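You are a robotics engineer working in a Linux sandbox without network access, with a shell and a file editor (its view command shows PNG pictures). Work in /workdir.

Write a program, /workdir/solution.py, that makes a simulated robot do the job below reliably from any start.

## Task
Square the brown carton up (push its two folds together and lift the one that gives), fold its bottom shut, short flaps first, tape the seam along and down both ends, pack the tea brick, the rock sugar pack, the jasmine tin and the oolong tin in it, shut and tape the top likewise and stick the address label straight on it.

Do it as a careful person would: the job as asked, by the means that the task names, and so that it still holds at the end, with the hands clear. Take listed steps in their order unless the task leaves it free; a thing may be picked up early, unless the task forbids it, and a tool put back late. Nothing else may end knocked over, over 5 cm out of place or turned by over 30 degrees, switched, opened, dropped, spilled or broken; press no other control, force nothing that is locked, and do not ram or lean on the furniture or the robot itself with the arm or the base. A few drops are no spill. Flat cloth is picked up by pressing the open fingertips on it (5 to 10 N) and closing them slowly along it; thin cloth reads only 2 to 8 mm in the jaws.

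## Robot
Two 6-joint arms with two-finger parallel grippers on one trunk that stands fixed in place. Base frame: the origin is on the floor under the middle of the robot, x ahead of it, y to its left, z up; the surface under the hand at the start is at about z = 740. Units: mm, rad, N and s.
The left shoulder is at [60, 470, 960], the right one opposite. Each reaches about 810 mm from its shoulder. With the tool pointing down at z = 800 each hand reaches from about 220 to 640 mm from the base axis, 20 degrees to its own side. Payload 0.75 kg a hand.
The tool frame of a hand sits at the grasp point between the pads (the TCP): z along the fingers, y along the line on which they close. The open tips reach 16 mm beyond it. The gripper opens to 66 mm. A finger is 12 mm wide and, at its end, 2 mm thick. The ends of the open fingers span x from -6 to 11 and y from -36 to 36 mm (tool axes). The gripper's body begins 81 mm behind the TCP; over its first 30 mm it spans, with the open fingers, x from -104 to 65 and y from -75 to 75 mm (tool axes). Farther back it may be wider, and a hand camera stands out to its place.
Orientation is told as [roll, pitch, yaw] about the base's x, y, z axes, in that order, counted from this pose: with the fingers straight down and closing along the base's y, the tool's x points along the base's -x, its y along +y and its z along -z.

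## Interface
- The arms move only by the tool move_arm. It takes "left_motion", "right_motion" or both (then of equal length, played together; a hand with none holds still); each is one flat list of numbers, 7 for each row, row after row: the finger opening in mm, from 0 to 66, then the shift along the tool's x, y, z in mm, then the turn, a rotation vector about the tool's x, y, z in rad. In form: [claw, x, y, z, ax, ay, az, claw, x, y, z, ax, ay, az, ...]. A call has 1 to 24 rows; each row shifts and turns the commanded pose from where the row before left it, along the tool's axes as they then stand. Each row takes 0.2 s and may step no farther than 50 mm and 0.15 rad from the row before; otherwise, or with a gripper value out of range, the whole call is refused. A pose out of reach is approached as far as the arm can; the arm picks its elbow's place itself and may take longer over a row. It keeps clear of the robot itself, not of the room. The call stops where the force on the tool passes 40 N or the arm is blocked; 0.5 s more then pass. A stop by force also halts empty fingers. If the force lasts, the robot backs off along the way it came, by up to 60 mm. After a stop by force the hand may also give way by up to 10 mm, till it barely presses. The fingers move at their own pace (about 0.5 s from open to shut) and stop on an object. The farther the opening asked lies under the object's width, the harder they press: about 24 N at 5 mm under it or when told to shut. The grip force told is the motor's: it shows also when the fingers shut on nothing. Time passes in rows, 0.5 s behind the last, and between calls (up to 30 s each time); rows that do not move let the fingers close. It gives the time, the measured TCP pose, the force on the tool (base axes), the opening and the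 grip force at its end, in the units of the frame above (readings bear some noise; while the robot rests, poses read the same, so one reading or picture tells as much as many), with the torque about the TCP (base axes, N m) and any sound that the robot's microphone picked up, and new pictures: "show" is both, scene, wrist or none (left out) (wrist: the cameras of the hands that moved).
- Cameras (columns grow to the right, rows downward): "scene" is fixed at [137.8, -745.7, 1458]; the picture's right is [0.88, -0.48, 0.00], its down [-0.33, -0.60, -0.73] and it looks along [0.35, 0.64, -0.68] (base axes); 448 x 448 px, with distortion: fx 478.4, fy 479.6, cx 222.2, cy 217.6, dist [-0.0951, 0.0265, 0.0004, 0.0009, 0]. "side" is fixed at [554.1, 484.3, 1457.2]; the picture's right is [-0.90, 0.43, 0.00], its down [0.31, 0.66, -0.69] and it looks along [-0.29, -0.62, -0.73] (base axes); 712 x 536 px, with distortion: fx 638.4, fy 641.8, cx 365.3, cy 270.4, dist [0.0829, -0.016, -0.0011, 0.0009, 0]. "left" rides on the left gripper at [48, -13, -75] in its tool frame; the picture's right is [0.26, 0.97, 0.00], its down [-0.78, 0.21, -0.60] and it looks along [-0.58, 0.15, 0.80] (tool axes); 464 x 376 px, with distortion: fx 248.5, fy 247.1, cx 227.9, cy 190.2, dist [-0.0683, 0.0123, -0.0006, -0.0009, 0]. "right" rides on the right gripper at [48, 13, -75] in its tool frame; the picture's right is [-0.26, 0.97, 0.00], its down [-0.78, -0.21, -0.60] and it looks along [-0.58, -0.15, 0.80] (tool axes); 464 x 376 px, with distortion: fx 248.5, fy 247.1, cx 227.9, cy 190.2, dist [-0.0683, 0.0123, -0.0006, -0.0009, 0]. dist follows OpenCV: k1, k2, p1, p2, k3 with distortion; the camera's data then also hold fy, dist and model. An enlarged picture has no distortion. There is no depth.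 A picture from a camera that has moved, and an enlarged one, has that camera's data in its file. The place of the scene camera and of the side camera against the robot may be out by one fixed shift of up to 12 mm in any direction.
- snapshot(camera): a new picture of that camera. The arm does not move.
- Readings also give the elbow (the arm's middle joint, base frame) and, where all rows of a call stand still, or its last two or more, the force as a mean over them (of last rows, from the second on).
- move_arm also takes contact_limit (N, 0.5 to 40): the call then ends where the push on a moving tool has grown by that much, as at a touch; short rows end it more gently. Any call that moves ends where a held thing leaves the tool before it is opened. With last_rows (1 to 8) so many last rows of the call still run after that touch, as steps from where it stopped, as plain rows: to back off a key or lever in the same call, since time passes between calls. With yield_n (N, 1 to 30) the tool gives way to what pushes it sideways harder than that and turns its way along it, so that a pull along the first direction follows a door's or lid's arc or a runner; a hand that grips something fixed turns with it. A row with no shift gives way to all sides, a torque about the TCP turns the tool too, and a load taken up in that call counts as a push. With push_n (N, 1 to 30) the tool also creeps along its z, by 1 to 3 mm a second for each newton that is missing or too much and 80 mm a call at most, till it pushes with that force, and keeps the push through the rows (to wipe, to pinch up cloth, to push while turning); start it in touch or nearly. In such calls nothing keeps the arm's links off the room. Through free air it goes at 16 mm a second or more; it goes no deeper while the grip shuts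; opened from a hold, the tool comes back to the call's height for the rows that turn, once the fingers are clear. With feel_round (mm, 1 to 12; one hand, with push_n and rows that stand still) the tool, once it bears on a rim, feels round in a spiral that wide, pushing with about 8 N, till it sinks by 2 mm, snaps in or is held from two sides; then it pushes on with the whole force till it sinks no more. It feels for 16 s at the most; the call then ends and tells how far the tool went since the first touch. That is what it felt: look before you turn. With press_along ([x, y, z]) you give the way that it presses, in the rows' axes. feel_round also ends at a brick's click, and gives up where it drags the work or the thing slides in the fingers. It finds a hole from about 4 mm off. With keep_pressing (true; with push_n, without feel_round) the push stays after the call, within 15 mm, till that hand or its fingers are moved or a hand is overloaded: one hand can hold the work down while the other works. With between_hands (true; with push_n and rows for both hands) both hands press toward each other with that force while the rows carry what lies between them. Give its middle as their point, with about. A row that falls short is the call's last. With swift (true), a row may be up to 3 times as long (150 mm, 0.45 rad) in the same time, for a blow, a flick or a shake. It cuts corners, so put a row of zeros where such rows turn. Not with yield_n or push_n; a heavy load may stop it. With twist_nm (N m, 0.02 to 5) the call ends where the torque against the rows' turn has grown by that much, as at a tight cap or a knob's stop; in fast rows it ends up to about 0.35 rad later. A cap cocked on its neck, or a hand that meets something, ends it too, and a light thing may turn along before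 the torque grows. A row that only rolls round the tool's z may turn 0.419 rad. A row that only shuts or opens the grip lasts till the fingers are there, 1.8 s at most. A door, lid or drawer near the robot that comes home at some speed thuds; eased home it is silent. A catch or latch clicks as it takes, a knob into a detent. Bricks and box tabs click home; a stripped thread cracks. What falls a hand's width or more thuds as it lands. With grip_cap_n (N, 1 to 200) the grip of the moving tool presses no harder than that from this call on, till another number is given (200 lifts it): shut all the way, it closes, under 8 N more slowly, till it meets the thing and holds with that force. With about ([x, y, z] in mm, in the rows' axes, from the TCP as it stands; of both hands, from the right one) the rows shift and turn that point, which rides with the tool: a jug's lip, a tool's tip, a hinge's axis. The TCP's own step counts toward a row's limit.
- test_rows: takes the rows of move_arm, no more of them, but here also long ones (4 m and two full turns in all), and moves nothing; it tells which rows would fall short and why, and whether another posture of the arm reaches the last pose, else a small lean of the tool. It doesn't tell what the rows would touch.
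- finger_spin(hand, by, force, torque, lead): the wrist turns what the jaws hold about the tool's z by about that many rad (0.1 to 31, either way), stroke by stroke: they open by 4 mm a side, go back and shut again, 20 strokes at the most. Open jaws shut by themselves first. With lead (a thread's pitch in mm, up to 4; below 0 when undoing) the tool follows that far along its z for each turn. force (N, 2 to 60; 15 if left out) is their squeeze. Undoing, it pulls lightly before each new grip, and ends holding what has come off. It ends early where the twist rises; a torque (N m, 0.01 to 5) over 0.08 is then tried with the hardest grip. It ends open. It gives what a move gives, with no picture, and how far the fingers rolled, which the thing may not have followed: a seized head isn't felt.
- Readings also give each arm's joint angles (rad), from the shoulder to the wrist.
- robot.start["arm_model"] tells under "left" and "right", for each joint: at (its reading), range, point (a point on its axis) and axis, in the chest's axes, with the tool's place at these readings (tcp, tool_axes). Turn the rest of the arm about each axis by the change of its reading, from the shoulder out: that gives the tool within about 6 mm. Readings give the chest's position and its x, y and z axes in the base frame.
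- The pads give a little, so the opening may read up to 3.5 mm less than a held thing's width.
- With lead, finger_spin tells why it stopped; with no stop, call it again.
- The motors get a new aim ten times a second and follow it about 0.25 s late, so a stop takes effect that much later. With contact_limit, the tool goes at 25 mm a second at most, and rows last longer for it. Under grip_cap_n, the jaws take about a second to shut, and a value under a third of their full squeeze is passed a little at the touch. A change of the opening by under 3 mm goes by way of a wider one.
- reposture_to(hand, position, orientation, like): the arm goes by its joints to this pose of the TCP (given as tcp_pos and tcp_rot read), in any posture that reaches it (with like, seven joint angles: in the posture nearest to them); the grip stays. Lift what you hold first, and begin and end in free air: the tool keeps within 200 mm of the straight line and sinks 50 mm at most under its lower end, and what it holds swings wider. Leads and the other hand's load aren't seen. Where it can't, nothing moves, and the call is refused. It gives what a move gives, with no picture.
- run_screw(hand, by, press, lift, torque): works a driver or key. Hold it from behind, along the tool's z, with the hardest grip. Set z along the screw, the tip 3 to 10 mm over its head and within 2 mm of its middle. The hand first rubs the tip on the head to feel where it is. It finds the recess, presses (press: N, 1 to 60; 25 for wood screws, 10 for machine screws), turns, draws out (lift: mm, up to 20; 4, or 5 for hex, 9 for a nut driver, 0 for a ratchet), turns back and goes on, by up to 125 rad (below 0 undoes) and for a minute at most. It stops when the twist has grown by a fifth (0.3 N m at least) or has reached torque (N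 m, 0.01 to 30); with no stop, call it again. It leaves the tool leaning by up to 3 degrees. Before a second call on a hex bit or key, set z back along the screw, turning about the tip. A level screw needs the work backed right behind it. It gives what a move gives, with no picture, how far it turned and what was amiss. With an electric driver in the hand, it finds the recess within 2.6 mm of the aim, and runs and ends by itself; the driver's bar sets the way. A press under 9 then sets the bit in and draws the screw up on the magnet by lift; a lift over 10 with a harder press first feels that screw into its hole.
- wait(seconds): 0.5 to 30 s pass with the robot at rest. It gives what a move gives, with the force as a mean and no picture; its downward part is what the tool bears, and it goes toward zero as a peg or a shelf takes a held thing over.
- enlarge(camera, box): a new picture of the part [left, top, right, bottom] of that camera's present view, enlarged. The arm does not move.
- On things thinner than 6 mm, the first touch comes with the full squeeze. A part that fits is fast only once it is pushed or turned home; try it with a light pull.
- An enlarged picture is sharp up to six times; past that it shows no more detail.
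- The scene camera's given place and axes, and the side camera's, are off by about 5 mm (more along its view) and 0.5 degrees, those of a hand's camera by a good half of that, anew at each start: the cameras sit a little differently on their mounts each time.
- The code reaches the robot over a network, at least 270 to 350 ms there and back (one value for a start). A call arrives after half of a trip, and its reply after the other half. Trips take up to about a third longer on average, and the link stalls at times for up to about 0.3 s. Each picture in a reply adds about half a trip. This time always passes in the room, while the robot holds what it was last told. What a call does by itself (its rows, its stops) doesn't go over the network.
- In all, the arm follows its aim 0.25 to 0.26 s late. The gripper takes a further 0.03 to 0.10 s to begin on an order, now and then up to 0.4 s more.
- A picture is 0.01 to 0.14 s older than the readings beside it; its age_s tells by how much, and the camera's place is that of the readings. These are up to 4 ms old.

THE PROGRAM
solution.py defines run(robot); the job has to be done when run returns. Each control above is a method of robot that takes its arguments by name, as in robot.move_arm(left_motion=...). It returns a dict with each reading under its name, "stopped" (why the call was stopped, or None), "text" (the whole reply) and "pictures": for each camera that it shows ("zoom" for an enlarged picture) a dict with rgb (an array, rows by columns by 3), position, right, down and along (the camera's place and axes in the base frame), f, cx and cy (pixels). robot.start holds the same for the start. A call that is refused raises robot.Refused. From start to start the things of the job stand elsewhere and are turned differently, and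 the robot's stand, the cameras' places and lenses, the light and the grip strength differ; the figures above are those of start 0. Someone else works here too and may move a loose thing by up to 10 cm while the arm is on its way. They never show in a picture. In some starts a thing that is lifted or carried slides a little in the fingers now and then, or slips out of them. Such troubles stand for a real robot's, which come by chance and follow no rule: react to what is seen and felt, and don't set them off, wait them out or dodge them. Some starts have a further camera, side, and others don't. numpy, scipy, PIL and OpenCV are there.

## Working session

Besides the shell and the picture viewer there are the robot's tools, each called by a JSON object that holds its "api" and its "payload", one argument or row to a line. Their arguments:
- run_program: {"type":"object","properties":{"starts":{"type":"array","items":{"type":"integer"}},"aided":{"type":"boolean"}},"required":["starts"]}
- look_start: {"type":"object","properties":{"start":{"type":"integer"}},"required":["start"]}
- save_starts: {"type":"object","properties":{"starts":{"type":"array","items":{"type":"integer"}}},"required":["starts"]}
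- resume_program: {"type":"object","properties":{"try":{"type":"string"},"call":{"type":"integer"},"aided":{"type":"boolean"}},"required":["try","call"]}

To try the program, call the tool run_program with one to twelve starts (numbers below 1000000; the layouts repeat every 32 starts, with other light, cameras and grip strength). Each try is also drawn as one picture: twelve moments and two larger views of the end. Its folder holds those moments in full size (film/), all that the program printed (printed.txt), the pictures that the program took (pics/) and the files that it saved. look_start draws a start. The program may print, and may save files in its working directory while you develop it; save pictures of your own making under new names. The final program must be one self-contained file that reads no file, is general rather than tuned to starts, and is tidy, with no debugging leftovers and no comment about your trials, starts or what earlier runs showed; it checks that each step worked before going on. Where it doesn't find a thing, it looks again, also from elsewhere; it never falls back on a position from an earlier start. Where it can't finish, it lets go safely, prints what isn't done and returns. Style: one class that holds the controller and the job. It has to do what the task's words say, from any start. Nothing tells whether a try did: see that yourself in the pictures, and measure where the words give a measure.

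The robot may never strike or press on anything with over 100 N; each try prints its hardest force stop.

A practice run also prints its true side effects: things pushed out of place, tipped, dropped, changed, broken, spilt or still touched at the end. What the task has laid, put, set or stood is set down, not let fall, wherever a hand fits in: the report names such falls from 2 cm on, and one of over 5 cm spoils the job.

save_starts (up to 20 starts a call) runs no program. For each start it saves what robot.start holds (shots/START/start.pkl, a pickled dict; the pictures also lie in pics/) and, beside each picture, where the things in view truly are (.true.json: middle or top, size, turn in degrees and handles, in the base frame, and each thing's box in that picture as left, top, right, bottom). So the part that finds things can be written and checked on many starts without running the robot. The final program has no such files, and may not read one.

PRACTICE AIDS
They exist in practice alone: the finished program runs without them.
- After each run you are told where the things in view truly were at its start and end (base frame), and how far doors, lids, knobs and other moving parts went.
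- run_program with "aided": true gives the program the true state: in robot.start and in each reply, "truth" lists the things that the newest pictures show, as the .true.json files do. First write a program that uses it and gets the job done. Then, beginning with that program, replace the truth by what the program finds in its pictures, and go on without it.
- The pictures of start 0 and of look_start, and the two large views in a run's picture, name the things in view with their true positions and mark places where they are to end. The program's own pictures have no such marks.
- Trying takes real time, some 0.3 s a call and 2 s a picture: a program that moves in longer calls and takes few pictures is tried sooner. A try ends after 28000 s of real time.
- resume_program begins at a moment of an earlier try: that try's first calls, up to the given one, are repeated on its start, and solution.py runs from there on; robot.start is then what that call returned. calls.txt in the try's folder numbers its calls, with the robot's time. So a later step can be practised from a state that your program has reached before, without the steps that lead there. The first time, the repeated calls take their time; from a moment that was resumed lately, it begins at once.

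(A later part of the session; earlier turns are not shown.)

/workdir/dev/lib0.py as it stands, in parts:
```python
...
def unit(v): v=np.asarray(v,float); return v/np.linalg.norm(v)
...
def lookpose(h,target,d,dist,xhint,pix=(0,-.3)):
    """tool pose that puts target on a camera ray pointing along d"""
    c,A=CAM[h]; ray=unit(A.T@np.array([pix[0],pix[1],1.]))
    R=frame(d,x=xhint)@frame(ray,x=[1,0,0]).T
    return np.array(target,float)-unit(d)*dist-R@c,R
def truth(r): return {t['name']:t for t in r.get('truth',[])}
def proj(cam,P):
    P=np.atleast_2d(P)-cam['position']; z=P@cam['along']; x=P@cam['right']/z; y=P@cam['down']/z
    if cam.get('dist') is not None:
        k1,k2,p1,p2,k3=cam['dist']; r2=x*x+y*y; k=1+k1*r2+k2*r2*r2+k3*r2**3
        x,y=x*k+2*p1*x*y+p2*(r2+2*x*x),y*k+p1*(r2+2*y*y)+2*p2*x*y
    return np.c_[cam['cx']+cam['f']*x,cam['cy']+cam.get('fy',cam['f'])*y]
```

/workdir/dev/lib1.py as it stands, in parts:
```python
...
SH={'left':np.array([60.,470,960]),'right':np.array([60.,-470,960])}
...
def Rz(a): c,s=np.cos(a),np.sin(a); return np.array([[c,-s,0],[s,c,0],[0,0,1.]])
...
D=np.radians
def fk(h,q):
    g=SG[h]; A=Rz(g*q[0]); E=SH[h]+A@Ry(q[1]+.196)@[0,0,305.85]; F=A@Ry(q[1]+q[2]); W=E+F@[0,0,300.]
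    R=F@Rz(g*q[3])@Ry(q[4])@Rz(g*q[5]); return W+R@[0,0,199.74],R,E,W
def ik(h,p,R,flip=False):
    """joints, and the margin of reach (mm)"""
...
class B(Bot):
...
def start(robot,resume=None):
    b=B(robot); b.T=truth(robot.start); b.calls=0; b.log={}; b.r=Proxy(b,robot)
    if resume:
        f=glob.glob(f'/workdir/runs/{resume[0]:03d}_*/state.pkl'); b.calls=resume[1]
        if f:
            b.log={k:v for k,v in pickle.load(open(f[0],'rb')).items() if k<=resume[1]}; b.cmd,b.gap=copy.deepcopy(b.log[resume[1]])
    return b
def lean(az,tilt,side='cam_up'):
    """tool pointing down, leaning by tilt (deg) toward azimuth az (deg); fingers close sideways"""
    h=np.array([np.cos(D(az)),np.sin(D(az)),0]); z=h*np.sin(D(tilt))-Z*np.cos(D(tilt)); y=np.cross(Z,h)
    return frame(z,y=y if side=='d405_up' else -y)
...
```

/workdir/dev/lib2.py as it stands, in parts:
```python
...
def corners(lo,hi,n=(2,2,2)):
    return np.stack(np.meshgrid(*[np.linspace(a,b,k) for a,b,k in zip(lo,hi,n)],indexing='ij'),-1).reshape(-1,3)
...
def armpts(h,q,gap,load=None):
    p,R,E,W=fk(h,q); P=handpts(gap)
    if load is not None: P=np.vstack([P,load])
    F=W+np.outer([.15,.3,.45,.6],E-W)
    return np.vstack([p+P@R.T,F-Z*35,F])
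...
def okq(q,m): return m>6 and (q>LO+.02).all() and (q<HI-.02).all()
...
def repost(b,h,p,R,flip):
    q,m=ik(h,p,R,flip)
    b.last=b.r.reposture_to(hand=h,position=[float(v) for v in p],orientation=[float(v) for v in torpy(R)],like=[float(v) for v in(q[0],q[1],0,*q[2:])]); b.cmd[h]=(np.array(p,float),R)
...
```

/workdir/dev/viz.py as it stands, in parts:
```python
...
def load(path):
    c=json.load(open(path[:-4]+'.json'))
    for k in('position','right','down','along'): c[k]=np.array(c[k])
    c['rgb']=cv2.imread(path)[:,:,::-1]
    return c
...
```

```bash
cd /workdir && cat dev/geo.py; for n in 010 012 023 027; do echo "=== $n"; cat runs/${n}_start7/solution.py; done
```

```text
from lib1 import *
def boxpts(lo,hi,d=7):
    ax=[np.linspace(a,b,max(2,int(np.ceil((b-a)/d))+1)) for a,b in zip(lo,hi)]
    P=np.stack(np.meshgrid(*ax,indexing='ij'),-1).reshape(-1,3)
    return P[(np.isclose(P,lo)|np.isclose(P,hi)).any(1)]
def hand(h,gap):
    s=1 if h=='right' else -1; out={}
    F=[]
    for z in np.linspace(16,-72,16):
        t=min(1,(16-z)/62); x0=-3-24*t; x1=8+11*t; w=1.5+24.5*t
        for g in(1,-1): F.append(boxpts([x0,gap/2,z],[x1,gap/2+w,z+.01])*[1,g,1])
    out['finger']=np.vstack(F)
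    out['rail']=boxpts([-20,-75,-98],[20,75,-72]); out['motor']=boxpts([-40,-24,-165],[15,24,-98])
    out['d405']=np.vstack([boxpts([-108,-21,-133],[-65,21,-93]),boxpts([-70,-15,-150],[-40,15,-120])])
    out['cube']=boxpts([42,13*s-11,-92],[62,13*s+11,-72]); out['wrist']=boxpts([-25,-30,-220],[25,30,-165])
    return out
def carton(c,Rm,flaps={},wall=90):
    """c middle of the walls, Rm columns: long axis a, short axis b, up. flaps: {'+a':angle...} upper flaps, 'l+a' lower"""
    B={}
    def add(n,ctr,A,half): B[n]=(c+Rm@ctr,Rm@A,np.array(half,float))
    for n,d,e,L,W,hz in(('+a',X,Y,107,74,47),('-a',-X,Y,107,74,47),('+b',Y,X,77,107,51),('-b',-Y,X,77,107,51)):
        add('w'+n,d*(L+1.5),np.column_stack([d,e,Z]),[1.5,W+3,hz])
        for pre,sg in(('',1),('l',-1)):
            a=D(flaps.get(pre+n,0)); u=sg*Z*np.cos(a)-d*np.sin(a); nn=d*np.cos(a)+sg*Z*np.sin(a)
            add('f'+pre+n,d*L+sg*Z*hz+u*40+nn*1.5,np.column_stack([nn,e,u]),[1.5,W,40])
    return B
def dist(P,box):
    c,A,h=box; q=np.abs((P-c)@A)-h
_H={}
def clear(h,p,R,gap,B,skip=(),top=3):
    H=_H.get((h,gap)) or _H.setdefault((h,gap),hand(h,gap)); out=[]
    for k,P in H.items():
        W=p+P@R.T
        out.append((round(W[:,2].min()-740,1),k,'table'))
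        for n,b in B.items():
            if (k,n) not in skip: out.append((round(float(dist(W,b).min()),1),k,n))
    return [(float(a),b,c) for a,b,c in sorted(out)[:top]]
=== 010
import sys; sys.path.insert(0,'/workdir/dev')
from lib1 import *
def run(robot):
    b=B(robot)
    RL=frame([0,-np.sin(D(25)),-np.cos(D(25))],y=[-1,0,0])
    b.jmove('left',tcp([420,-66,880],RL),RL,66); b.to('left',tcp([420,-66,730],RL),RL,66,step=15); b.rep('left')
    b.by('left',[0,-10,0],step=4); b.rep('left')
    for tilt,hz in((0,2),(22,0),(22,3),(22,6),(22,9)):
        RR=frame([0,np.sin(D(tilt)),-np.cos(D(tilt))],y=[1,0,0])
        c=truth(b.last)['brown carton']; yC=c['centre'][1]-270; x=c['centre'][0]
        b.jmove('right',tcp([x,yC-22,850],RR),RR,0); b.to('right',tcp([x,yC-22,732],RR),RR,0,step=15)
        p=b.pose('right')[0]; b.rep('right')
        b.by('right',Z*(hz+8)); b.fix('right',p+Z*hz,tol=.7,n=3); b.rep('right',(tilt,hz))
        b.by('right',[0,55,0],step=6,show='scene'); b.rep('right'); b.rep('left');b.tr('carton')
        b.by('right',[0,0,25],step=2); b.rep('right'); b.tr('carton')
        if truth(b.last)['brown carton back wall']['now']<177: break
        b.by('right',[0,0,-23],step=4); b.by('right',[0,-50,0],step=10); b.by('right',Z*80)
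=== 012
import sys; sys.path.insert(0,'/workdir/dev')
from lib1 import *
def run(robot):
    b=start(robot,(10,30))
    RL=frame([0,-np.sin(D(25)),-np.cos(D(25))],y=[-1,0,0]); RR=frame([0,np.sin(D(22)),-np.cos(D(22))],y=[1,0,0])
    b.cmd={'left':(np.array([420,-67,743.4]),RL),'right':(np.array([414.6,-443.2,789.9]),RR)}; b.gap['right']=0
    yB=-294
    def arc(a,r,**k):
        b.to('right',tcp([412,yB-r*np.cos(D(a))-5,743+r*np.sin(D(a))],RR),step=6,**k); b.rep('right',a); b.tr('carton')
    for a,r in((25,150),(40,150),(55,150),(70,148),(80,146)): arc(a,r)
    b.by('left',[0,20,15]); b.by('left',[0,150,120],show='scene'); b.tr('carton')
    for a,r in((90,146),(100,146),(110,146),(120,146),(130,146),(140,146)): arc(a,r,**({'show':'scene'} if a in(110,140) else {}))
    for a,r in((125,150),(110,160),(95,170)): arc(a,r)
    b.by('right',[0,-40,30],step=10,show='scene');  b.tr('carton')
    b.last=b.r.wait(seconds=25); b.tr('carton')
=== 023
import sys; sys.path.insert(0,'/workdir/dev')
from lib1 import *
@guarded
def run(robot):
    b=start(robot,(12,48))
    A=Rz(D(3)); E=np.array([419,-167,740.])+A@[131,0,0]
    R=A@Ry(D(10))@frame([1,0,0],y=[0,0,-1]); off=A@[-262+15,-12,166]
    b.by("right",[-120,0,80]); b.jmove('right',E+off-R[:,2]*55,R,55); b.fix('right',E+off-R[:,2]*55,n=1); b.by('right',R[:,2]*55,step=15,show='both'); b.grip('right',0); b.rep('right'); b.tr('carton')
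    e=A@Y
    for a in(15,30,45,60,75,90):
        Q=rv(e*D(a)); E2=E+A@[-a/90*230,0,0]+Z*8
        b.to('right',E2+Q@off,rv(e*D(a*8/9))@R,step=15,turn=.08,**({'show':'scene'} if a in(45,90) else {})); b.rep('right',a); b.tr('carton')
    b.by('right',[0,0,-8]); b.grip('right',40); b.by('right',[0,0,60],show='scene'); b.tr('carton')
=== 027
import sys; sys.path.insert(0,'/workdir/dev')
from lib1 import *
@guarded
def run(robot):
    b=start(robot,(24,82))
    b.move(left=(b.cmd['left'][0]+[-40,180,60],),right=(b.cmd['right'][0]+[0,-70,10],)); b.r.snapshot(camera='scene'); b.tr('carton')
    c,a,n=cframe(b)
    R=frame(-Z,y=n); p=c-n*78.5+Z*990
    b.by('right',[0,0,100]); b.jmove('right',p+Z*60,R,50); b.fix('right',p+Z*60,n=1); b.by('right',-Z*60,step=20); b.grip('right',0,show='scene')
    b.by('right',Z*18); Q=Rz(D(15)); R2=Q@frame(-Z,y=X); p2=np.array([370,-135,990.])-Q@X*78.5
    b.to('right',p2+Z*18,R2); b.fix('right',p2+Z*12,n=1); b.by('right',-Z*12); b.grip('right',40); b.by('right',Z*60,show='scene'); b.tr('carton')
    c,e,n=cframe(b); print(c,e)
    def pose(s,al,r,ln,out=0):
        R=lean(azi(e)-180*(s>0),ln,'d405_up'); al=D(al)
        tip=c+Z*918+s*e*(110+out-r*np.sin(al))+Z*r*np.cos(al)+3*(s*e*(np.cos(al)-1)+Z*np.sin(al))
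        return tcp(tip,R),R
    b.by('right',[0,-150,0])
    b.jmove('left',*pose(1,0,60,50,30),0); b.jmove('right',*pose(-1,0,60,50,30),0); b.r.snapshot(camera='scene')
    def both(a,r,ln,out=0,**k):
        b.move(left=pose(1,a,r,ln,out),right=pose(-1,a,r,ln,out),step=8,**k); L=b.last
        print(a,L['left_force'],L['right_force'],(b.pose('left')[0]-b.cmd['left'][0]).round(),(b.pose('right')[0]-b.cmd['right'][0]).round(),end=''); b.tr('carton')
    for a,r,ln in((45,55,45),(70,50,45),(90,42,42),(115,42,38),(90,42,42),(50,50,45),(15,50,45),(70,45,45),(110,42,38),(135,46,33),(150,55,28)): both(a,r,ln,**({'show':'scene'} if a==150 else {}))
    for a,r,ln in((120,42,35),(80,42,42),(40,50,45)): both(a,r,ln,**({'show':'scene'} if a==40 else {}))
```

```bash
cd /workdir && for n in 029 031 033 053 055; do echo "=== $n"; cat runs/${n}_start7/solution.py; done; cat runs/055_start7/printed.txt; ls runs/055_start7 runs/055_start7/pics
```

```text
=== 029
import sys; sys.path.insert(0,'/workdir/dev')
from lib1 import *
@guarded
def run(robot):
    b=start(robot,(27,114))
    b.move(left=(b.cmd['left'][0]+[-60,180,80],),right=(b.cmd['right'][0]+[20,-70,30],)); b.r.snapshot(camera='scene')
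    c,a,n=cframe(b)
    R=frame(-Z,y=n); p=c-n*78.5+Z*990
    b.by('right',[0,0,100]); b.jmove('right',p+Z*60,R,50); b.fix('right',p+Z*60,n=1); b.by('right',-Z*60,step=20); b.grip('right',0,show='scene')
    e=Rz(D(65))@X
    b.by('right',Z*18); R2=frame(-Z,y=e); p2=np.array([385,-135,990.])-e*78.5
    b.to('right',p2+Z*18,R2); b.fix('right',p2+Z*12,n=1); b.by('right',-Z*12); b.grip('right',40); b.by('right',Z*60,show='scene'); b.tr('carton')
    c,a,n=cframe(b); print(c,a,n)
    R=frame(-Z,x=n); p=c-n*38
    b.jmove('right',p+Z*1050,R,66); print(b.last['right_joint angles']); b.to('right',p+Z*990); b.fix('right',p+Z*990,n=1); b.by('right',-Z*72,step=12,show='both'); b.rep('right'); b.tr('carton')
    def pose(h,s,al,r,ln,az,out=0):
        R=lean(az,ln,'d405_up'); al=D(al)
        tip=c+Z*922+s*n*(80+out-r*np.sin(al))+Z*r*np.cos(al)+3*(s*n*(np.cos(al)-1)+Z*np.sin(al))
        return tcp(tip,R),R
    def one(h,*A,**k):
        b.to(h,*pose(h,*A),step=8,**k); L=b.last
        print(A[1],L['left_force'],L['right_force'],(b.pose(h)[0]-b.cmd[h][0]).round(),end=''); b.tr('carton')
    b.jmove('left',*pose('left',1,0,62,60,-95,40),0); b.r.snapshot(camera='scene')
    for al in(15,30,45,60,75): one('left',1,al,60,60,-95)
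    b.by('right',Z*130,show='scene'); b.tr('carton')
    for al in(90,100): one('left',1,al,60,60,-95)
    b.by('right',-n*100); b.jmove('right',*pose('right',-1,0,62,55,azi(n),40),0)
    for al in(15,30,45,60,75,90,100): one('right',-1,al,60,55,azi(n))
    b.r.snapshot(camera='scene')
    b.move(left=pose('left',1,20,60,60,-95),right=pose('right',-1,20,60,55,azi(n)),step=15,show='scene'); b.tr('carton')
=== 031
import sys; sys.path.insert(0,'/workdir/dev')
from lib1 import *
@guarded
def run(robot):
    b=start(robot,(29,132)); b.r.snapshot(camera='scene'); b.by('right',-Z*8,step=10,show='scene'); b.tr('carton')
    c,a,n=cframe(b); print(c,a,n)
    def rep(tag):
        L=b.last; print(b.calls,tag,L['left_force'],L['right_force'],(b.pose('left')[0]-b.cmd['left'][0]).round(),(b.pose('right')[0]-b.cmd['right'][0]).round(),L['left_finger_gap'],end=''); b.tr('carton')
    R=lean(azi(-a),60,'d405_up'); H=c+n*77+a*75+Z*922; off=Z*52+n*1.5
    p=H+off
    b.jmove('left',p-R[:,2]*75,R,45); b.fix('left',p-R[:,2]*75,n=1); b.by('left',R[:,2]*75,step=15); b.fix('left',p,n=1); b.grip('left',0,show='scene'); rep('pinch')
    ax=np.cross(Z,-n)
    for al in(15,30,45,60,75):
        Q=rv(ax*D(al)); b.to('left',H+Q@off-Z*3,Q@R,step=10,turn=.09); rep(al)
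    b.r.snapshot(camera='scene')
    b.by('right',Z*140,show='scene'); rep('right out')
    for al in(60,40):
        Q=rv(ax*D(al)); b.to('left',H+Q@off,Q@R,step=10,turn=.09); rep(al)
    b.grip('left',30); b.by('left',-b.cmd['left'][1][:,2]*80,step=15,show='scene'); rep('free')
=== 033
import sys; sys.path.insert(0,'/workdir/dev')
from lib2 import *
@guarded
def run(robot):
    b=start(robot,(31,146)); 
    c,a,n=cframe(b); print(c,a,n); box=[cbox(c,a,1004)]
    R=lean(azi(-a),60,'d405_up'); H=c+n*77+a*75+Z*922; off=Z*52+n*1.5; ax=np.cross(Z,-n)
    Q=rv(ax*D(50)); b.to('left',H+Q@off-Z*3,Q@R,step=10,turn=.09); b.rep2('50')
    def pose(s,al,r,ln,az,out=0):
        R=lean(az,ln,'d405_up'); al=D(al)
        tip=c+a*10+Z*922+s*n*(80+out-r*np.sin(al))+Z*r*np.cos(al)+3*(s*n*(np.cos(al)-1)+Z*np.sin(al))
        return tcp(tip,R),R
    b.transit('right',*pose(-1,0,62,55,azi(n),35),0,box,show='scene'); b.rep2('at')
    for r in(0,15,30,45,60,75,90,110):
        b.move(right=pose(-1,r,60,55,azi(n)),step=8); b.rep2(r)
    b.r.snapshot(camera='scene')
    b.grip('left',30); b.by('left',-b.cmd['left'][1][:,2]*80,step=15,show='scene'); b.rep2('free')
    c,a,n=cframe(b); box=[cbox(c,a,995)]
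    R=lean(azi(-a)-15,50,'d405_up'); p=c+a*70
    b.transit('left',tcp(p+n*12+Z*1015,R),R,66,box); b.fix('left',tcp(p+n*12+Z*1005,R),n=1,show='scene'); e=b.cmd['left'][0]-tcp(p+n*12+Z*1005,R)
    for z,g,o in((975,66,12),(950,66,6),(930,56,0),(920,44,0),(910,44,0),(900,44,0)):
        b.to('left',tcp(p+Z*z+n*o,R)+e,gap=g,step=8); b.rep2(z)
    b.by('right',Z*80-n*60,show='scene'); b.rep2('alone')
=== 053
import sys; sys.path.insert(0,'/workdir/dev')
from lib2 import *
import lib1
@guarded
def run(robot):
    b=start(robot,(49,221)); c,a,n=cframe(b); box=[cbox(c,a,930)]
    def left(P,sq):
        R=lean(azi(-a)-10,55,'d405_up')
        return tcp(P+a*(113-sq*1.2)+n*max(sq,0)*1.3,R),R
    def right(P,sq):
        R=frame(unit(a+n*.7-Z*.55),x=a)
        return tcp(P-a*(113-sq)+n*max(sq,0)*.5,R),R
    P=c+Z*858-n*45
    b.transit('left',*left(P,-30),0,box); b.transit('right',*right(P,-30),0,box)
    b.fix('left',left(P,-30)[0],n=1); b.fix('right',right(P,-30)[0],n=1,show='scene')
    def both(y,z,sq,**k):
        b.move(left=left(P+Z*z+n*y,sq),right=right(P+Z*z+n*y,sq),step=8,**k); b.rep3((y,z))
    both(0,0,0); both(0,0,22); b.r.snapshot(camera='left'); b.r.snapshot(camera='right'); both(10,45,22); both(25,70,22); both(30,80,22); both(35,90,22); both(35,100,22,show='scene');b.r.snapshot(camera='left'); b.r.snapshot(camera='right'); both(35,50,22); both(35,5,22); both(35,10,-30,show='scene')
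    b.move(left=(b.cmd['left'][0]+Z*150+a*20,),right=(b.cmd['right'][0]+Z*150-a*20,))
    b.by('left',[0,200,50])
    b.transit('right',[350,-480,1000],lean(40,60),55,[cbox(c,a,910,(115,130))],show='scene')
    c,a,n=cframe(b); T=truth(b.last); print(c,a,n)
    # pinch flip
    E=c+n*54+Z*740; R=rv(np.cross(Z,n)*D(10))@frame(n,y=Z); off=-n*(185-15)+Z*166; e=np.cross(Z,n)
    b.transit('right',E+off-R[:,2]*55,R,55,[cbox(c-n*38,a,908,(115,93))]); b.fix('right',E+off-R[:,2]*55,n=1); b.by('right',R[:,2]*55,step=15,show='both'); b.grip('right',0); b.rep3('pinch')
    for al in(30,60,90):
        Q=rv(e*D(al)); E2=E-n*al/90*137+Z*(10 if al<90 else 8)
        b.to('right',E2+Q@off,rv(e*D(al*8/9))@R,step=15,turn=.08,**({'show':'scene'} if al in(60,90) else {})); b.rep3(al)
    b.by('right',[0,0,-10]); b.grip('right',40); b.by('right',[0,0,60],show='scene'); b.tr('carton')
=== 055
import sys; sys.path.insert(0,'/workdir/dev')
from lib2 import *
import lib1
@guarded
def run(robot):
    b=start(robot,(53,254)); c,a,n=cframe(b); box=[cbox(c,a,927,(113,83)),cbox([616,60],X,817,(85,60))]
    def item(nm):
        t=b.T[nm]; return np.array(t['centre'],float),t['yaw'],t['size'][2]
    def pick(h,p,R):
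        b.transit(h,p+Z*70,R,66,box); b.to(h,p+Z*30); b.fix(h,p+Z*30,n=1); b.by(h,-Z*30,step=12,show='both'); b.grip(h,0); e=b.cmd[h][0]-p; b.by(h,Z*70); b.rep3('picked')
    def put(h,p,R,up,w):
        b.transit(h,p+Z*up,R,None,box,corners([-45,-28,-10],[45,28,50]),margin=20); b.to(h,p+Z*(up-20)); b.fix(h,p+Z*(up-20),n=1,show='wrist'); b.by(h,-Z*(up-20),step=12,show='both'); b.rep3('down'); print(b.pose(h)[0]-p); b.grip(h,w+9); b.by(h,Z*up,step=20,show='both')
    def park(h): b.transit(h,[300,250,1000] if h=='left' else [330,-400,1020],lean(0,0,'cam_up') if 0 else lean(-30 if h=='left' else 20,15,'d405_up'),None,box,show='scene')
    b.T['tea brick']=dict(centre=[449,41,753],yaw=155,size=[85,52,26]); park('right')
    for nm,slot,w in(('tea brick',(-54,21,127,28),52),('rock sugar pack',(50,-25,-56,30),50),('oolong tin',(9,39,45,34),54),('jasmine tin',(-11,-42,-124,35),54)):
        p,yaw,hh=item(nm); p[2]=740+hh+2; az=40
        if p[1]>0:
            if 'tin' in nm: yaw=-40
            yaw=(yaw+130)%180-130
            pick('left',p,lean(yaw,10,'d405_up')); p=np.array([300,70,p[2]]); az=100
            put('left',p,lean(az-180,10,'d405_up'),70,w); park('left'); p[:2]=item(nm)[0][:2] if nm in truth(b.last) else p[:2]
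        pick('right',p,lean(az,slot[3],'d405_up'))
        c,a,n=cframe(b)
        put('right',c-a*slot[0]+n*slot[1]+Z*(749+hh+2+8),lean(azi(-a)+slot[2],slot[3],'d405_up'),210,w); park('right')
        b.r.snapshot(camera='side')
        print(nm,truth(b.last).get(nm))
261 picked F [1.7, 0.0, -2.2] [2.0, 0.6, 0.0] lag [ -2.   5. -16.] [ 1.  3. -2.] gap 0.0 40.3 ([448.0, -70.0, 792.0], -28.0, 89) 
265 down F [-0.3, 0.0, 1.0] [0.5, 1.2, 0.6] lag [ 4. -2.  5.] [ 1.  3. -2.] gap 0.0 40.3 ([448.0, -70.0, 792.0], -28.0, 89) 
[ 0.9 -0.5 -0.9]
274 picked F [2.3, -1.4, -0.4] [0.9, 1.0, -3.4] lag [-3. -0. -1.] [ -4.  -2. -18.] gap 61.1 0.0 ([381.0, -172.0, 743.0], -24.0, 2) 
STOP in row 10 (right hand): the force on the tool passed its limit 
HALT
runs/055_start7:
calls.txt
data.pkl
film
film.png
pics
printed.txt
solution.py
state.pkl

runs/055_start7/pics:
321_scene.json
321_scene.png
322_scene.json
322_scene.png
326_left.json
326_left.png
326_scene.json
326_scene.png
331_left.json
331_left.png
332_left.json
332_left.png
332_scene.json
332_scene.png
334_left.json
334_left.png
334_scene.json
334_scene.png
335_scene.json
335_scene.png
339_right.json
339_right.png
339_scene.json
339_scene.png
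344_right.json
344_right.png
345_right.json
345_right.png
345_scene.json
345_scene.png
346_scene.json
346_scene.png
```

View /workdir/runs/055_start7/film.png

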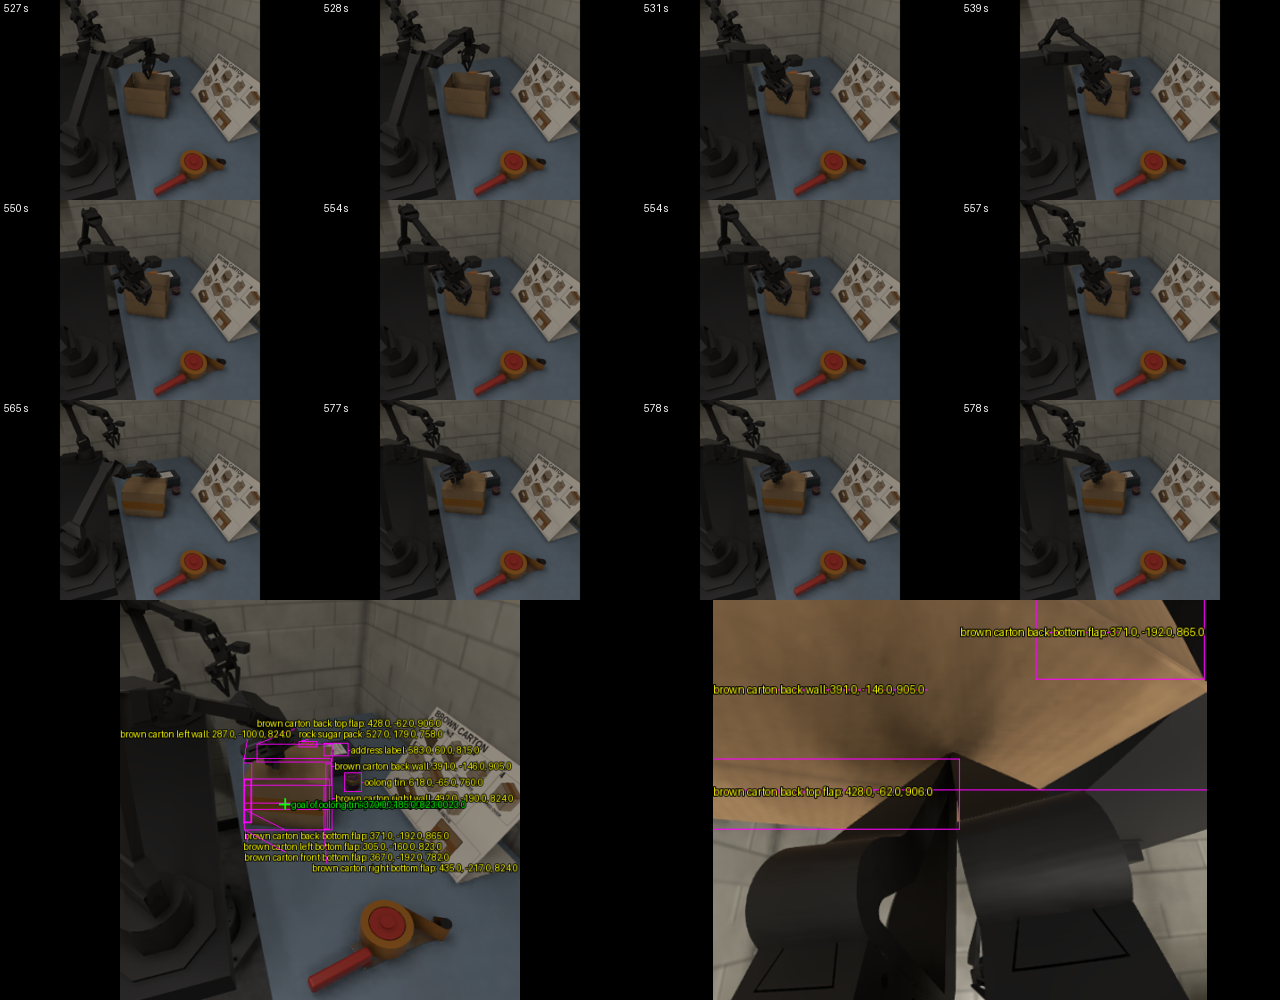

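View /workdir/start0/pics/000_scene.png

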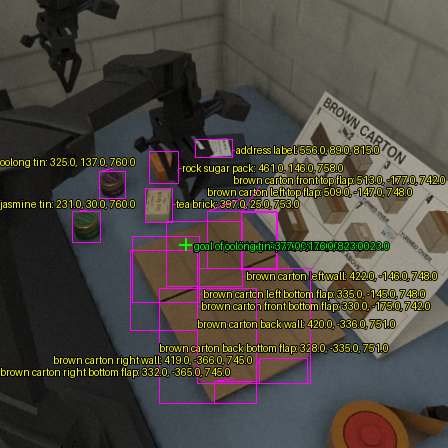

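```bash
cd /workdir; ls shots/7 shots/7/pics; python3 -c "
import json
d=json.load(open('shots/7/pics/000_right.true.json')) if __import__('os').path.exists('shots/7/pics/000_right.true.json') else None
print(json.dumps(d)[:3000])
"; cat shots/7/pics/*right.json | head -30; ls runs/053_start7/pics | head -8
```

```text
shots/7:
pics
start.pkl

shots/7/pics:
000_left.json
000_left.png
000_left.true.json
000_right.json
000_right.png
000_right.true.json
000_scene.json
000_scene.png
000_scene.true.json
000_side.json
000_side.png
000_side.true.json
{"time_s": 0.0, "things": [{"name": "brown carton", "centre": [420.0, -190.0, 742.0], "size": [220.0, 101.0, 4.0], "yaw": -90.0, "tilt": 0, "foot_top_z": [740.0, 743.0]}, {"name": "tea brick", "centre": [449.0, 41.0, 753.0], "size": [85.0, 52.0, 26.0], "yaw": 155.0, "tilt": 0, "foot_top_z": [740.0, 766.0], "box": [404, 54, 470, 127]}, {"name": "brown carton inside", "top": [375.0, -190.0, 823.0], "size": [208.0, 148.0], "yaw": -90.0}, {"name": "rock sugar pack", "centre": [527.0, 179.0, 758.0], "size": [75.0, 50.0, 36.0], "yaw": -177.0, "tilt": 0, "foot_top_z": [740.0, 776.0]}, {"name": "jasmine tin", "centre": [410.0, 151.0, 760.0], "size": [54.0, 54.0, 40.0], "yaw": 84.0, "tilt": 0, "foot_top_z": [740.0, 780.0]}, {"name": "oolong tin", "centre": [618.0, -65.0, 760.0], "size": [54.0, 54.0, 40.0], "yaw": -180.0, "tilt": 0, "foot_top_z": [740.0, 780.0]}, {"name": "address label", "centre": [583.0, 60.0, 815.0], "size": [70.0, 100.0, 0.0], "yaw": -90.0, "tilt": 0, "foot_top_z": [814.0, 816.0]}, {"name": "brown carton front bottom flap", "centre": [329.0, -190.0, 742.0], "handles": [[296.0, -154.0, 742.0]], "moves": "turns", "axis": [0.0, 1.0, 0.0], "pivot": [369.0, -190.0, 742.0], "now": 0.0, "shut_open": [90.0, 0.0], "box": [195, -12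, 324, 83]}, {"name": "brown carton left bottom flap", "centre": [333.0, -160.0, 748.0], "handles": [[300.0, -186.0, 749.0]], "moves": "turns", "axis": [0.0, -1.0, 0.03], "pivot": [373.0, -160.0, 748.0], "now": 0.0, "shut_open": [90.0, 0.0], "box": [225, -12, 360, 87]}, {"name": "brown carton back bottom flap", "centre": [329.0, -350.0, 751.0], "handles": [[296.0, -386.0, 751.0]], "moves": "turns", "axis": [0.0, -1.0, 0.0], "pivot": [369.0, -350.0, 751.0], "now": 0.0, "shut_open": [90.0, 0.0], "box": [61, 15, 235, 123]}, {"name": "brown carton left wall", "centre": [420.0, -160.0, 748.0], "moves": "turns", "axis": [-1.0, 0.0, 0.0], "pivot": [420.0, -240.0, 749.0], "now": 2.0, "shut_open": [90.0, 0.0], "box": [238, 52, 361, 146]}, {"name": "brown carton back wall", "centre": [420.0, -350.0, 751.0], "moves": "turns", "axis": [-1.0, 0.0, 0.0], "pivot": [420.0, -460.0, 749.0], "now": 178.0, "shut_open": [90.0, 0.0], "box": [93, 82, 253, 174]}, {"name": "brown carton right bottom flap", "centre": [333.0, -380.0, 745.0], "handles": [[300.0, -354.0, 744.0]], "moves": "turns", "axis": [0.0, 1.0, -0.03], "pivot": [373.0, -380.0, 745.0], "now": -0.0, "shut_open": [90.0, 0.0]}, {"name": "brown carton right wall", "centre": [420.0, -380.0, 745.0], "moves": "turns", "axis": [-1.0, 0.0, 0.0], "pivot": [420.0, -300.0, 743.0], "now": 2.0, "shut_open": [90.0, 0.0]}, {"name": "brown carton left top flap", "centre": [507.0, -160.0, 748.0], "handles": [[540.0, -160.0, 748.0]], "moves": "turns", "axis": [0.0, 1.0, -0.03], "pivot": [467.0, -160.0, 748.0], "now": 0.0, "shut_open": [90.0, 0.0], "box": [254, 121, 354, 186]}, {"name": "brown carton front top flap", "centre": [511.0, -190.0, 742.0], "handles": [[544.0, -190.0, 742.0]], "moves": 
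{"position": [289.5, -233.6, 1100.6], "right": [0.2523, 0.9675, -0.0151], "down": [0.7849, -0.1955, 0.588], "along": [0.5659, -0.1602, -0.8087], "f": 248.5, "cx": 227.9, "cy": 190.2, "fy": 247.1, "dist": [-0.0683, 0.0123, -0.0006, -0.0009, 0], "model": "radial", "age_s": 0.107}284_scene.json
284_scene.png
290_scene.json
290_scene.png
293_left.json
293_left.png
294_right.json
294_right.png
```

```bash
cd /workdir && cat > tmp/err1.py <<'E'
import sys; sys.path.insert(0,'dev')
from lib2 import *
import cv2
def boxc(t):
    y=D(t['yaw']); s=np.array(t['size'])/2
    return np.array(t['centre'])+corners(-s,s)@Rz(y).T
for cam in('scene','side','right','left'):
  print(cam)
  for s in range(0,32,2):
    st=pickle.load(open(f'shots/{s}/start.pkl','rb')); c=st['pictures'][cam]; h,w=c['rgb'].shape[:2]
    T=json.load(open(f'shots/{s}/pics/000_{cam}.true.json'))['things']; out=[]
    for t in T:
        if 'box' in t and 'size' in t and 'carton' not in t['name']:
            P=proj(c,boxc(t)); b=np.r_[P.min(0),P.max(0)]; B=np.array(t['box'])
            if B.min()>0 and B[2]<w and B[3]<h: out.append((B-b).round().astype(int).tolist())
    print(s,out)
E
python3 tmp/err1.py
```

```text
scene
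0 [[1, -1, 1, -1], [1, 1, 0, -1], [7, 3, -5, -4], [6, 2, -3, -5], [9, 0, 1, -2]]
2 [[1, -3, 0, -4], [0, -4, 1, -4], [4, -3, -2, -3], [3, -3, -1, -5], [1, -4, 2, -3]]
4 [[-2, 3, -2, 1], [-1, 1, -2, 1], [1, 3, -3, 0], [1, 5, -5, 0], [-2, 2, -1, 3]]
6 [[1, 0, 2, 0], [1, 0, 1, 0], [5, 2, -2, -3], [4, 2, -1, -2], [2, 1, 2, 1], [3, 1, 1, -1]]
8 [[-4, 4, -4, 4], [-4, 4, -5, 3], [1, 6, -7, -1], [-3, 4, -7, 1], [-5, 3, -5, 3], [-1, 4, -6, 2]]
10 [[-1, 2, -2, 0], [-2, 4, -11, 2], [3, 6, -6, -1], [0, 3, -4, 0], [-2, 1, -3, 1]]
12 [[-4, 1, -4, 1], [-4, 2, -5, 1], [0, 3, -8, -2], [-2, 2, -5, 0], [-3, 2, -4, 1]]
14 [[0, 3, 0, 3], [0, 2, 0, 2], [4, 6, -5, -1], [3, 4, -4, 2], [0, 3, -5, 3]]
16 [[1, 6, 0, 2], [26, 5, 0, -5], [1, 6, -3, 1], [11, 8, -6, -10], [1, 4, -7, 4]]
18 [[2, 2, 2, 3], [2, 4, 2, 3], [4, 4, -1, 0], [4, 5, -2, 0], [1, 2, 1, 2]]
20 [[-2, -2, -4, -3], [-1, -1, -2, -2], [0, 0, -3, -3], [0, 0, -4, -4], [4, -2, -3, -2]]
22 [[-3, 12, -3, 11], [-3, 12, -3, 11], [-3, 13, -3, 10], [2, 17, -7, 7], [-2, 12, -2, 12], [1, 14, -4, 10]]
24 [[0, 6, -1, 3], [-1, 4, -1, 3], [1, 6, -3, 2], [3, 6, -3, 2], [0, 3, -2, 4], [0, 4, -2, 2]]
26 [[0, 2, -1, 1], [0, 3, -2, 1], [2, 3, -4, 1], [0, 3, -1, 1], [2, 4, -1, 3], [7, 4, -2, -1]]
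28 [[-1, -1, -2, -1], [0, 0, -2, -2], [3, 0, -5, -5], [-2, -1, -1, -1], [-1, -1, -1, -1]]
30 [[0, 1, -1, -1], [7, 0, -1, -1], [-1, 0, -1, -2], [2, 0, -2, -4], [0, -1, -1, 0]]
side
0 [[3, 2, 2, 1], [3, 1, 2, -2], [9, 7, -6, -6], [11, 9, -7, -7], [4, 2, 4, 1]]
2 [[1, 3, 1, 1], [1, 2, 1, 2], [3, 3, -1, 2], [2, 2, -2, 1], [1, 3, 2, 3]]
4 [[0, 4, 0, 3], [1, 4, 0, 3], [0, 4, 0, 3], [3, 6, -3, 2], [0, 3, 0, 4]]
6 [[-2, 4, -1, 3], [-2, 4, -1, 3], [3, 8, -7, -1], [3, 7, -5, 2], [-2, 3, -1, 4], [1, 4, -2, 0]]
8 [[3, 1, 2, 1], [7, 4, -2, -2], [2, 1, 2, 2], [5, 3, 2, -2]]
10 [[-1, 4, -1, 3], [0, 4, 1, 3], [4, 8, -5, -2], [7, 9, -7, -2], [-1, 3, 0, 4]]
12 [[1, 4, 1, 3], [2, 4, 1, 3], [8, 9, -6, -4], [11, 12, -9, -6], [1, 5, 2, 4]]
14 [[3, -2, 2, -3], [2, -3, 1, -4], [8, 3, -6, -8], [4, 1, -1, -8], [3, -3, 3, -4]]
16 [[-1, 1, -1, 0], [9, 1, -6, -2], [0, 1, -3, -2], [3, 2, -5, -6], [-1, 1, -2, 1]]
18 [[-2, -1, -3, -1], [-1, 1, -2, -1], [1, 2, -6, -4], [1, 2, -6, -4], [-2, -1, -2, -1]]
20 [[11, 9, -3, 4], [0, 5, -1, 4], [2, 7, -5, 1], [4, 11, -20, -3], [-1, 4, -1, 4]]
22 [[0, 7, -15, 0], [6, 4, -5, -2], [4, 6, -6, -4], [48, 8, -1, -13], [38, 2, -3, -11]]
24 [[3, 11, -19, 0], [3, 2, 3, 1], [8, 7, -3, -5], [5, 5, -1, -6], [2, 9, -1, 1], [4, 3, -4, -2]]
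26 [[-2, 5, -2, 5], [-2, 5, -3, 4], [0, 6, -6, 3], [-2, 5, -4, 5], [3, 5, -3, 6], [0, 5, -3, 1]]
28 [[-3, 9, -4, 3], [37, 8, -4, -25], [1, 9, -8, -3], [1, 7, -8, -1], [-3, 4, -15, 4], [-3, 10, -37, -3]]
30 [[1, 4, 1, 2], [1, 3, 0, 2], [7, 7, -5, -1], [8, 10, -7, -3], [1, 2, 1, 4]]
right
0 []
2 [[6, -3, 5, -14]]
4 [[10, 8, 11, 9]]
6 [[4, 2, -9, -26], [-4, 11, -10, -3], [-5, 30, -10, -2]]
8 [[-9, 5, -19, -9]]
10 [[1, 8, 1, -17], [3, 24, -29, 10]]
12 [[-4, -15, -3, -34]]
14 []
16 [[13, -14, 15, -47], [17, -11, 6, -18]]
18 [[20, -2, 23, -12], [30, 25, 13, -2]]
20 []
22 [[22, -2, 11, -14]]
24 [[-7, 14, -12, 3], [10, 47, -9, 2], [57, 63, -10, -3]]
26 []
28 []
30 []
left
0 [[18, 6, 7, 2], [7, 3, 6, 1], [8, 5, 5, 0], [10, 2, 9, 3]]
2 [[10, 3, 7, -1], [10, -4, 11, -5], [13, 6, -3, -12], [14, -2, 12, -3]]
4 [[9, -1, 9, -2], [8, -1, 6, -2], [5, 0, 0, -4], [11, 8, 3, -4], [5, -5, 4, -6]]
6 [[-31, -21, -28, -19], [-28, -18, -30, -18], [-32, -27, -30, -22], [-18, -13, -34, -29], [-31, -16, -29, -15], [-32, -11, -29, -18]]
8 [[3, 12, 2, 10], [5, 12, 4, 9], [23, 9, 6, 11], [25, 15, 5, 10]]
10 [[7, -6, 8, -4], [13, 4, 15, 3], [19, 4, 7, -8], [12, 7, -10, -1], [3, -8, 0, -8]]
12 [[-5, -7, -5, -6], [-5, -1, -4, -2], [0, -2, -3, -5], [-2, 2, -11, -5], [-8, -4, -8, -2]]
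14 [[-17, -16, -14, -35], [-9, -14, -10, -14], [-2, -10, -19, -28], [-6, -10, -7, -12]]
16 [[24, 2, 24, 1], [18, 15, 18, 18], [46, 19, 24, -5], [33, 37, 20, 24], [9, 4, 1, 4]]
18 [[7, 7, 6, 5], [4, 5, 3, 3], [6, 8, 4, 5], [3, 7, 2, 3], [7, 6, 7, 6]]
20 [[18, 9, 3, 7], [1, 9, -1, 5], [13, 25, -5, 1], [9, 12, -5, 0], [5, 6, 4, 7]]
22 [[-2, -7, -5, -6], [-4, -9, -3, -8], [3, -4, -13, -18], [11, -7, -8, -10], [-6, -8, -8, -7], [-5, -3, -12, -8]]
24 [[6, -2, 6, -3], [7, 0, 6, -2], [6, 4, 4, -3], [6, 0, 7, 0], [11, 8, 5, -1]]
26 [[-11, -5, -8, -3], [-6, -5, -8, -6], [0, 0, -17, -16], [-5, -4, -3, -3], [0, 2, -3, -5]]
28 [[0, 2, -5, -1], [-3, 3, -5, 2], [5, 10, -10, -5], [-7, 2, -4, 4], [-5, 8, -9, 3]]
30 [[11, 2, 10, 1], [42, 12, 8, -2]]
```

```bash
cd /workdir && cat > dev/e1.py <<'E'
import sys; sys.path.insert(0,'/workdir/dev')
from lib2 import *
def run(robot):
    b=start(robot); b.strict=False; T=truth(robot.start); rng=np.random.default_rng(1)
    t=T['brown carton']; y=D(t['yaw']); u=np.array([np.cos(y),np.sin(y),0]); v=np.cross(Z,u); c=np.array(t['centre'])+u*80
    C=np.array([c+u*i*190+v*j*130 for i in(-1,1) for j in(-1,1)])
    park={'left':([330,420,1050],lean(-10,10)),'right':([330,-620,1050],lean(-25,10))}
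    rec=[]
    def go(h,p,R,flip=False):
        repost(b,h,p,R,flip)
    for h,o in(('right','left'),('left','right')):
        go(o,*park[o]); Q=[]
        for i in range(40000):
            d=unit([rng.normal(.3,.6),rng.normal(0,.8),-1]); dist=rng.uniform(260,480); xh=rng.normal(size=3)
            p,R=lookpose(h,c,d,dist,xh,pix=(0,-.15)); f=rng.random()<.3; q,m=ik(h,p,R,f)
            if not okq(q,m) or abs(q[4])<.25 or abs(q[5])>2.8 or abs(q[3])>2.8: continue
            P=armpts(h,q,66)
            if P[:,2].min()<900 or P[:,0].max()>520 or np.linalg.norm((fk(h,q)[3]-SH[h])[:2])<220 or p[0]<200: continue
            cp,A=CAM[h]; cam=dict(position=p+R@cp,right=R@A[0],down=R@A[1],along=R@A[2],f=248,cx=228,cy=190); uv=proj(cam,C)
            if (uv<5).any() or (uv>[460,370]).any(): continue
            Q.append((q,p,R,f))
            if len(Q)>150: break
        sel=[Q[0]]
        while len(sel)<14: sel.append(max(Q,key=lambda k:min(np.linalg.norm((k[0]-s[0])*[3,3,3,1,2,1]) for s in sel)))
        sel.sort(key=lambda k:(k[3],k[0][5]))
        for q,p,R,f in sel:
            try: go(h,p,R,f)
            except robot.Refused as e: print('refused',q,str(e)[:80]); continue
            L=b.last; r=b.r.snapshot(camera=h); rec.append((h,{k:x for k,x in L.items() if k.startswith(h)},r['pictures'][h]))
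    go('left',*park['left'])
    r=b.r.snapshot(camera='scene'); z=b.r.enlarge(camera='scene',box=[110,190,340,420])
    pickle.dump((rec,b.T,r['pictures'],z['pictures']),open('cal.pkl','wb')); print(len(rec))
E
cp dev/e1.py solution.py
```

```text
(no output)
```

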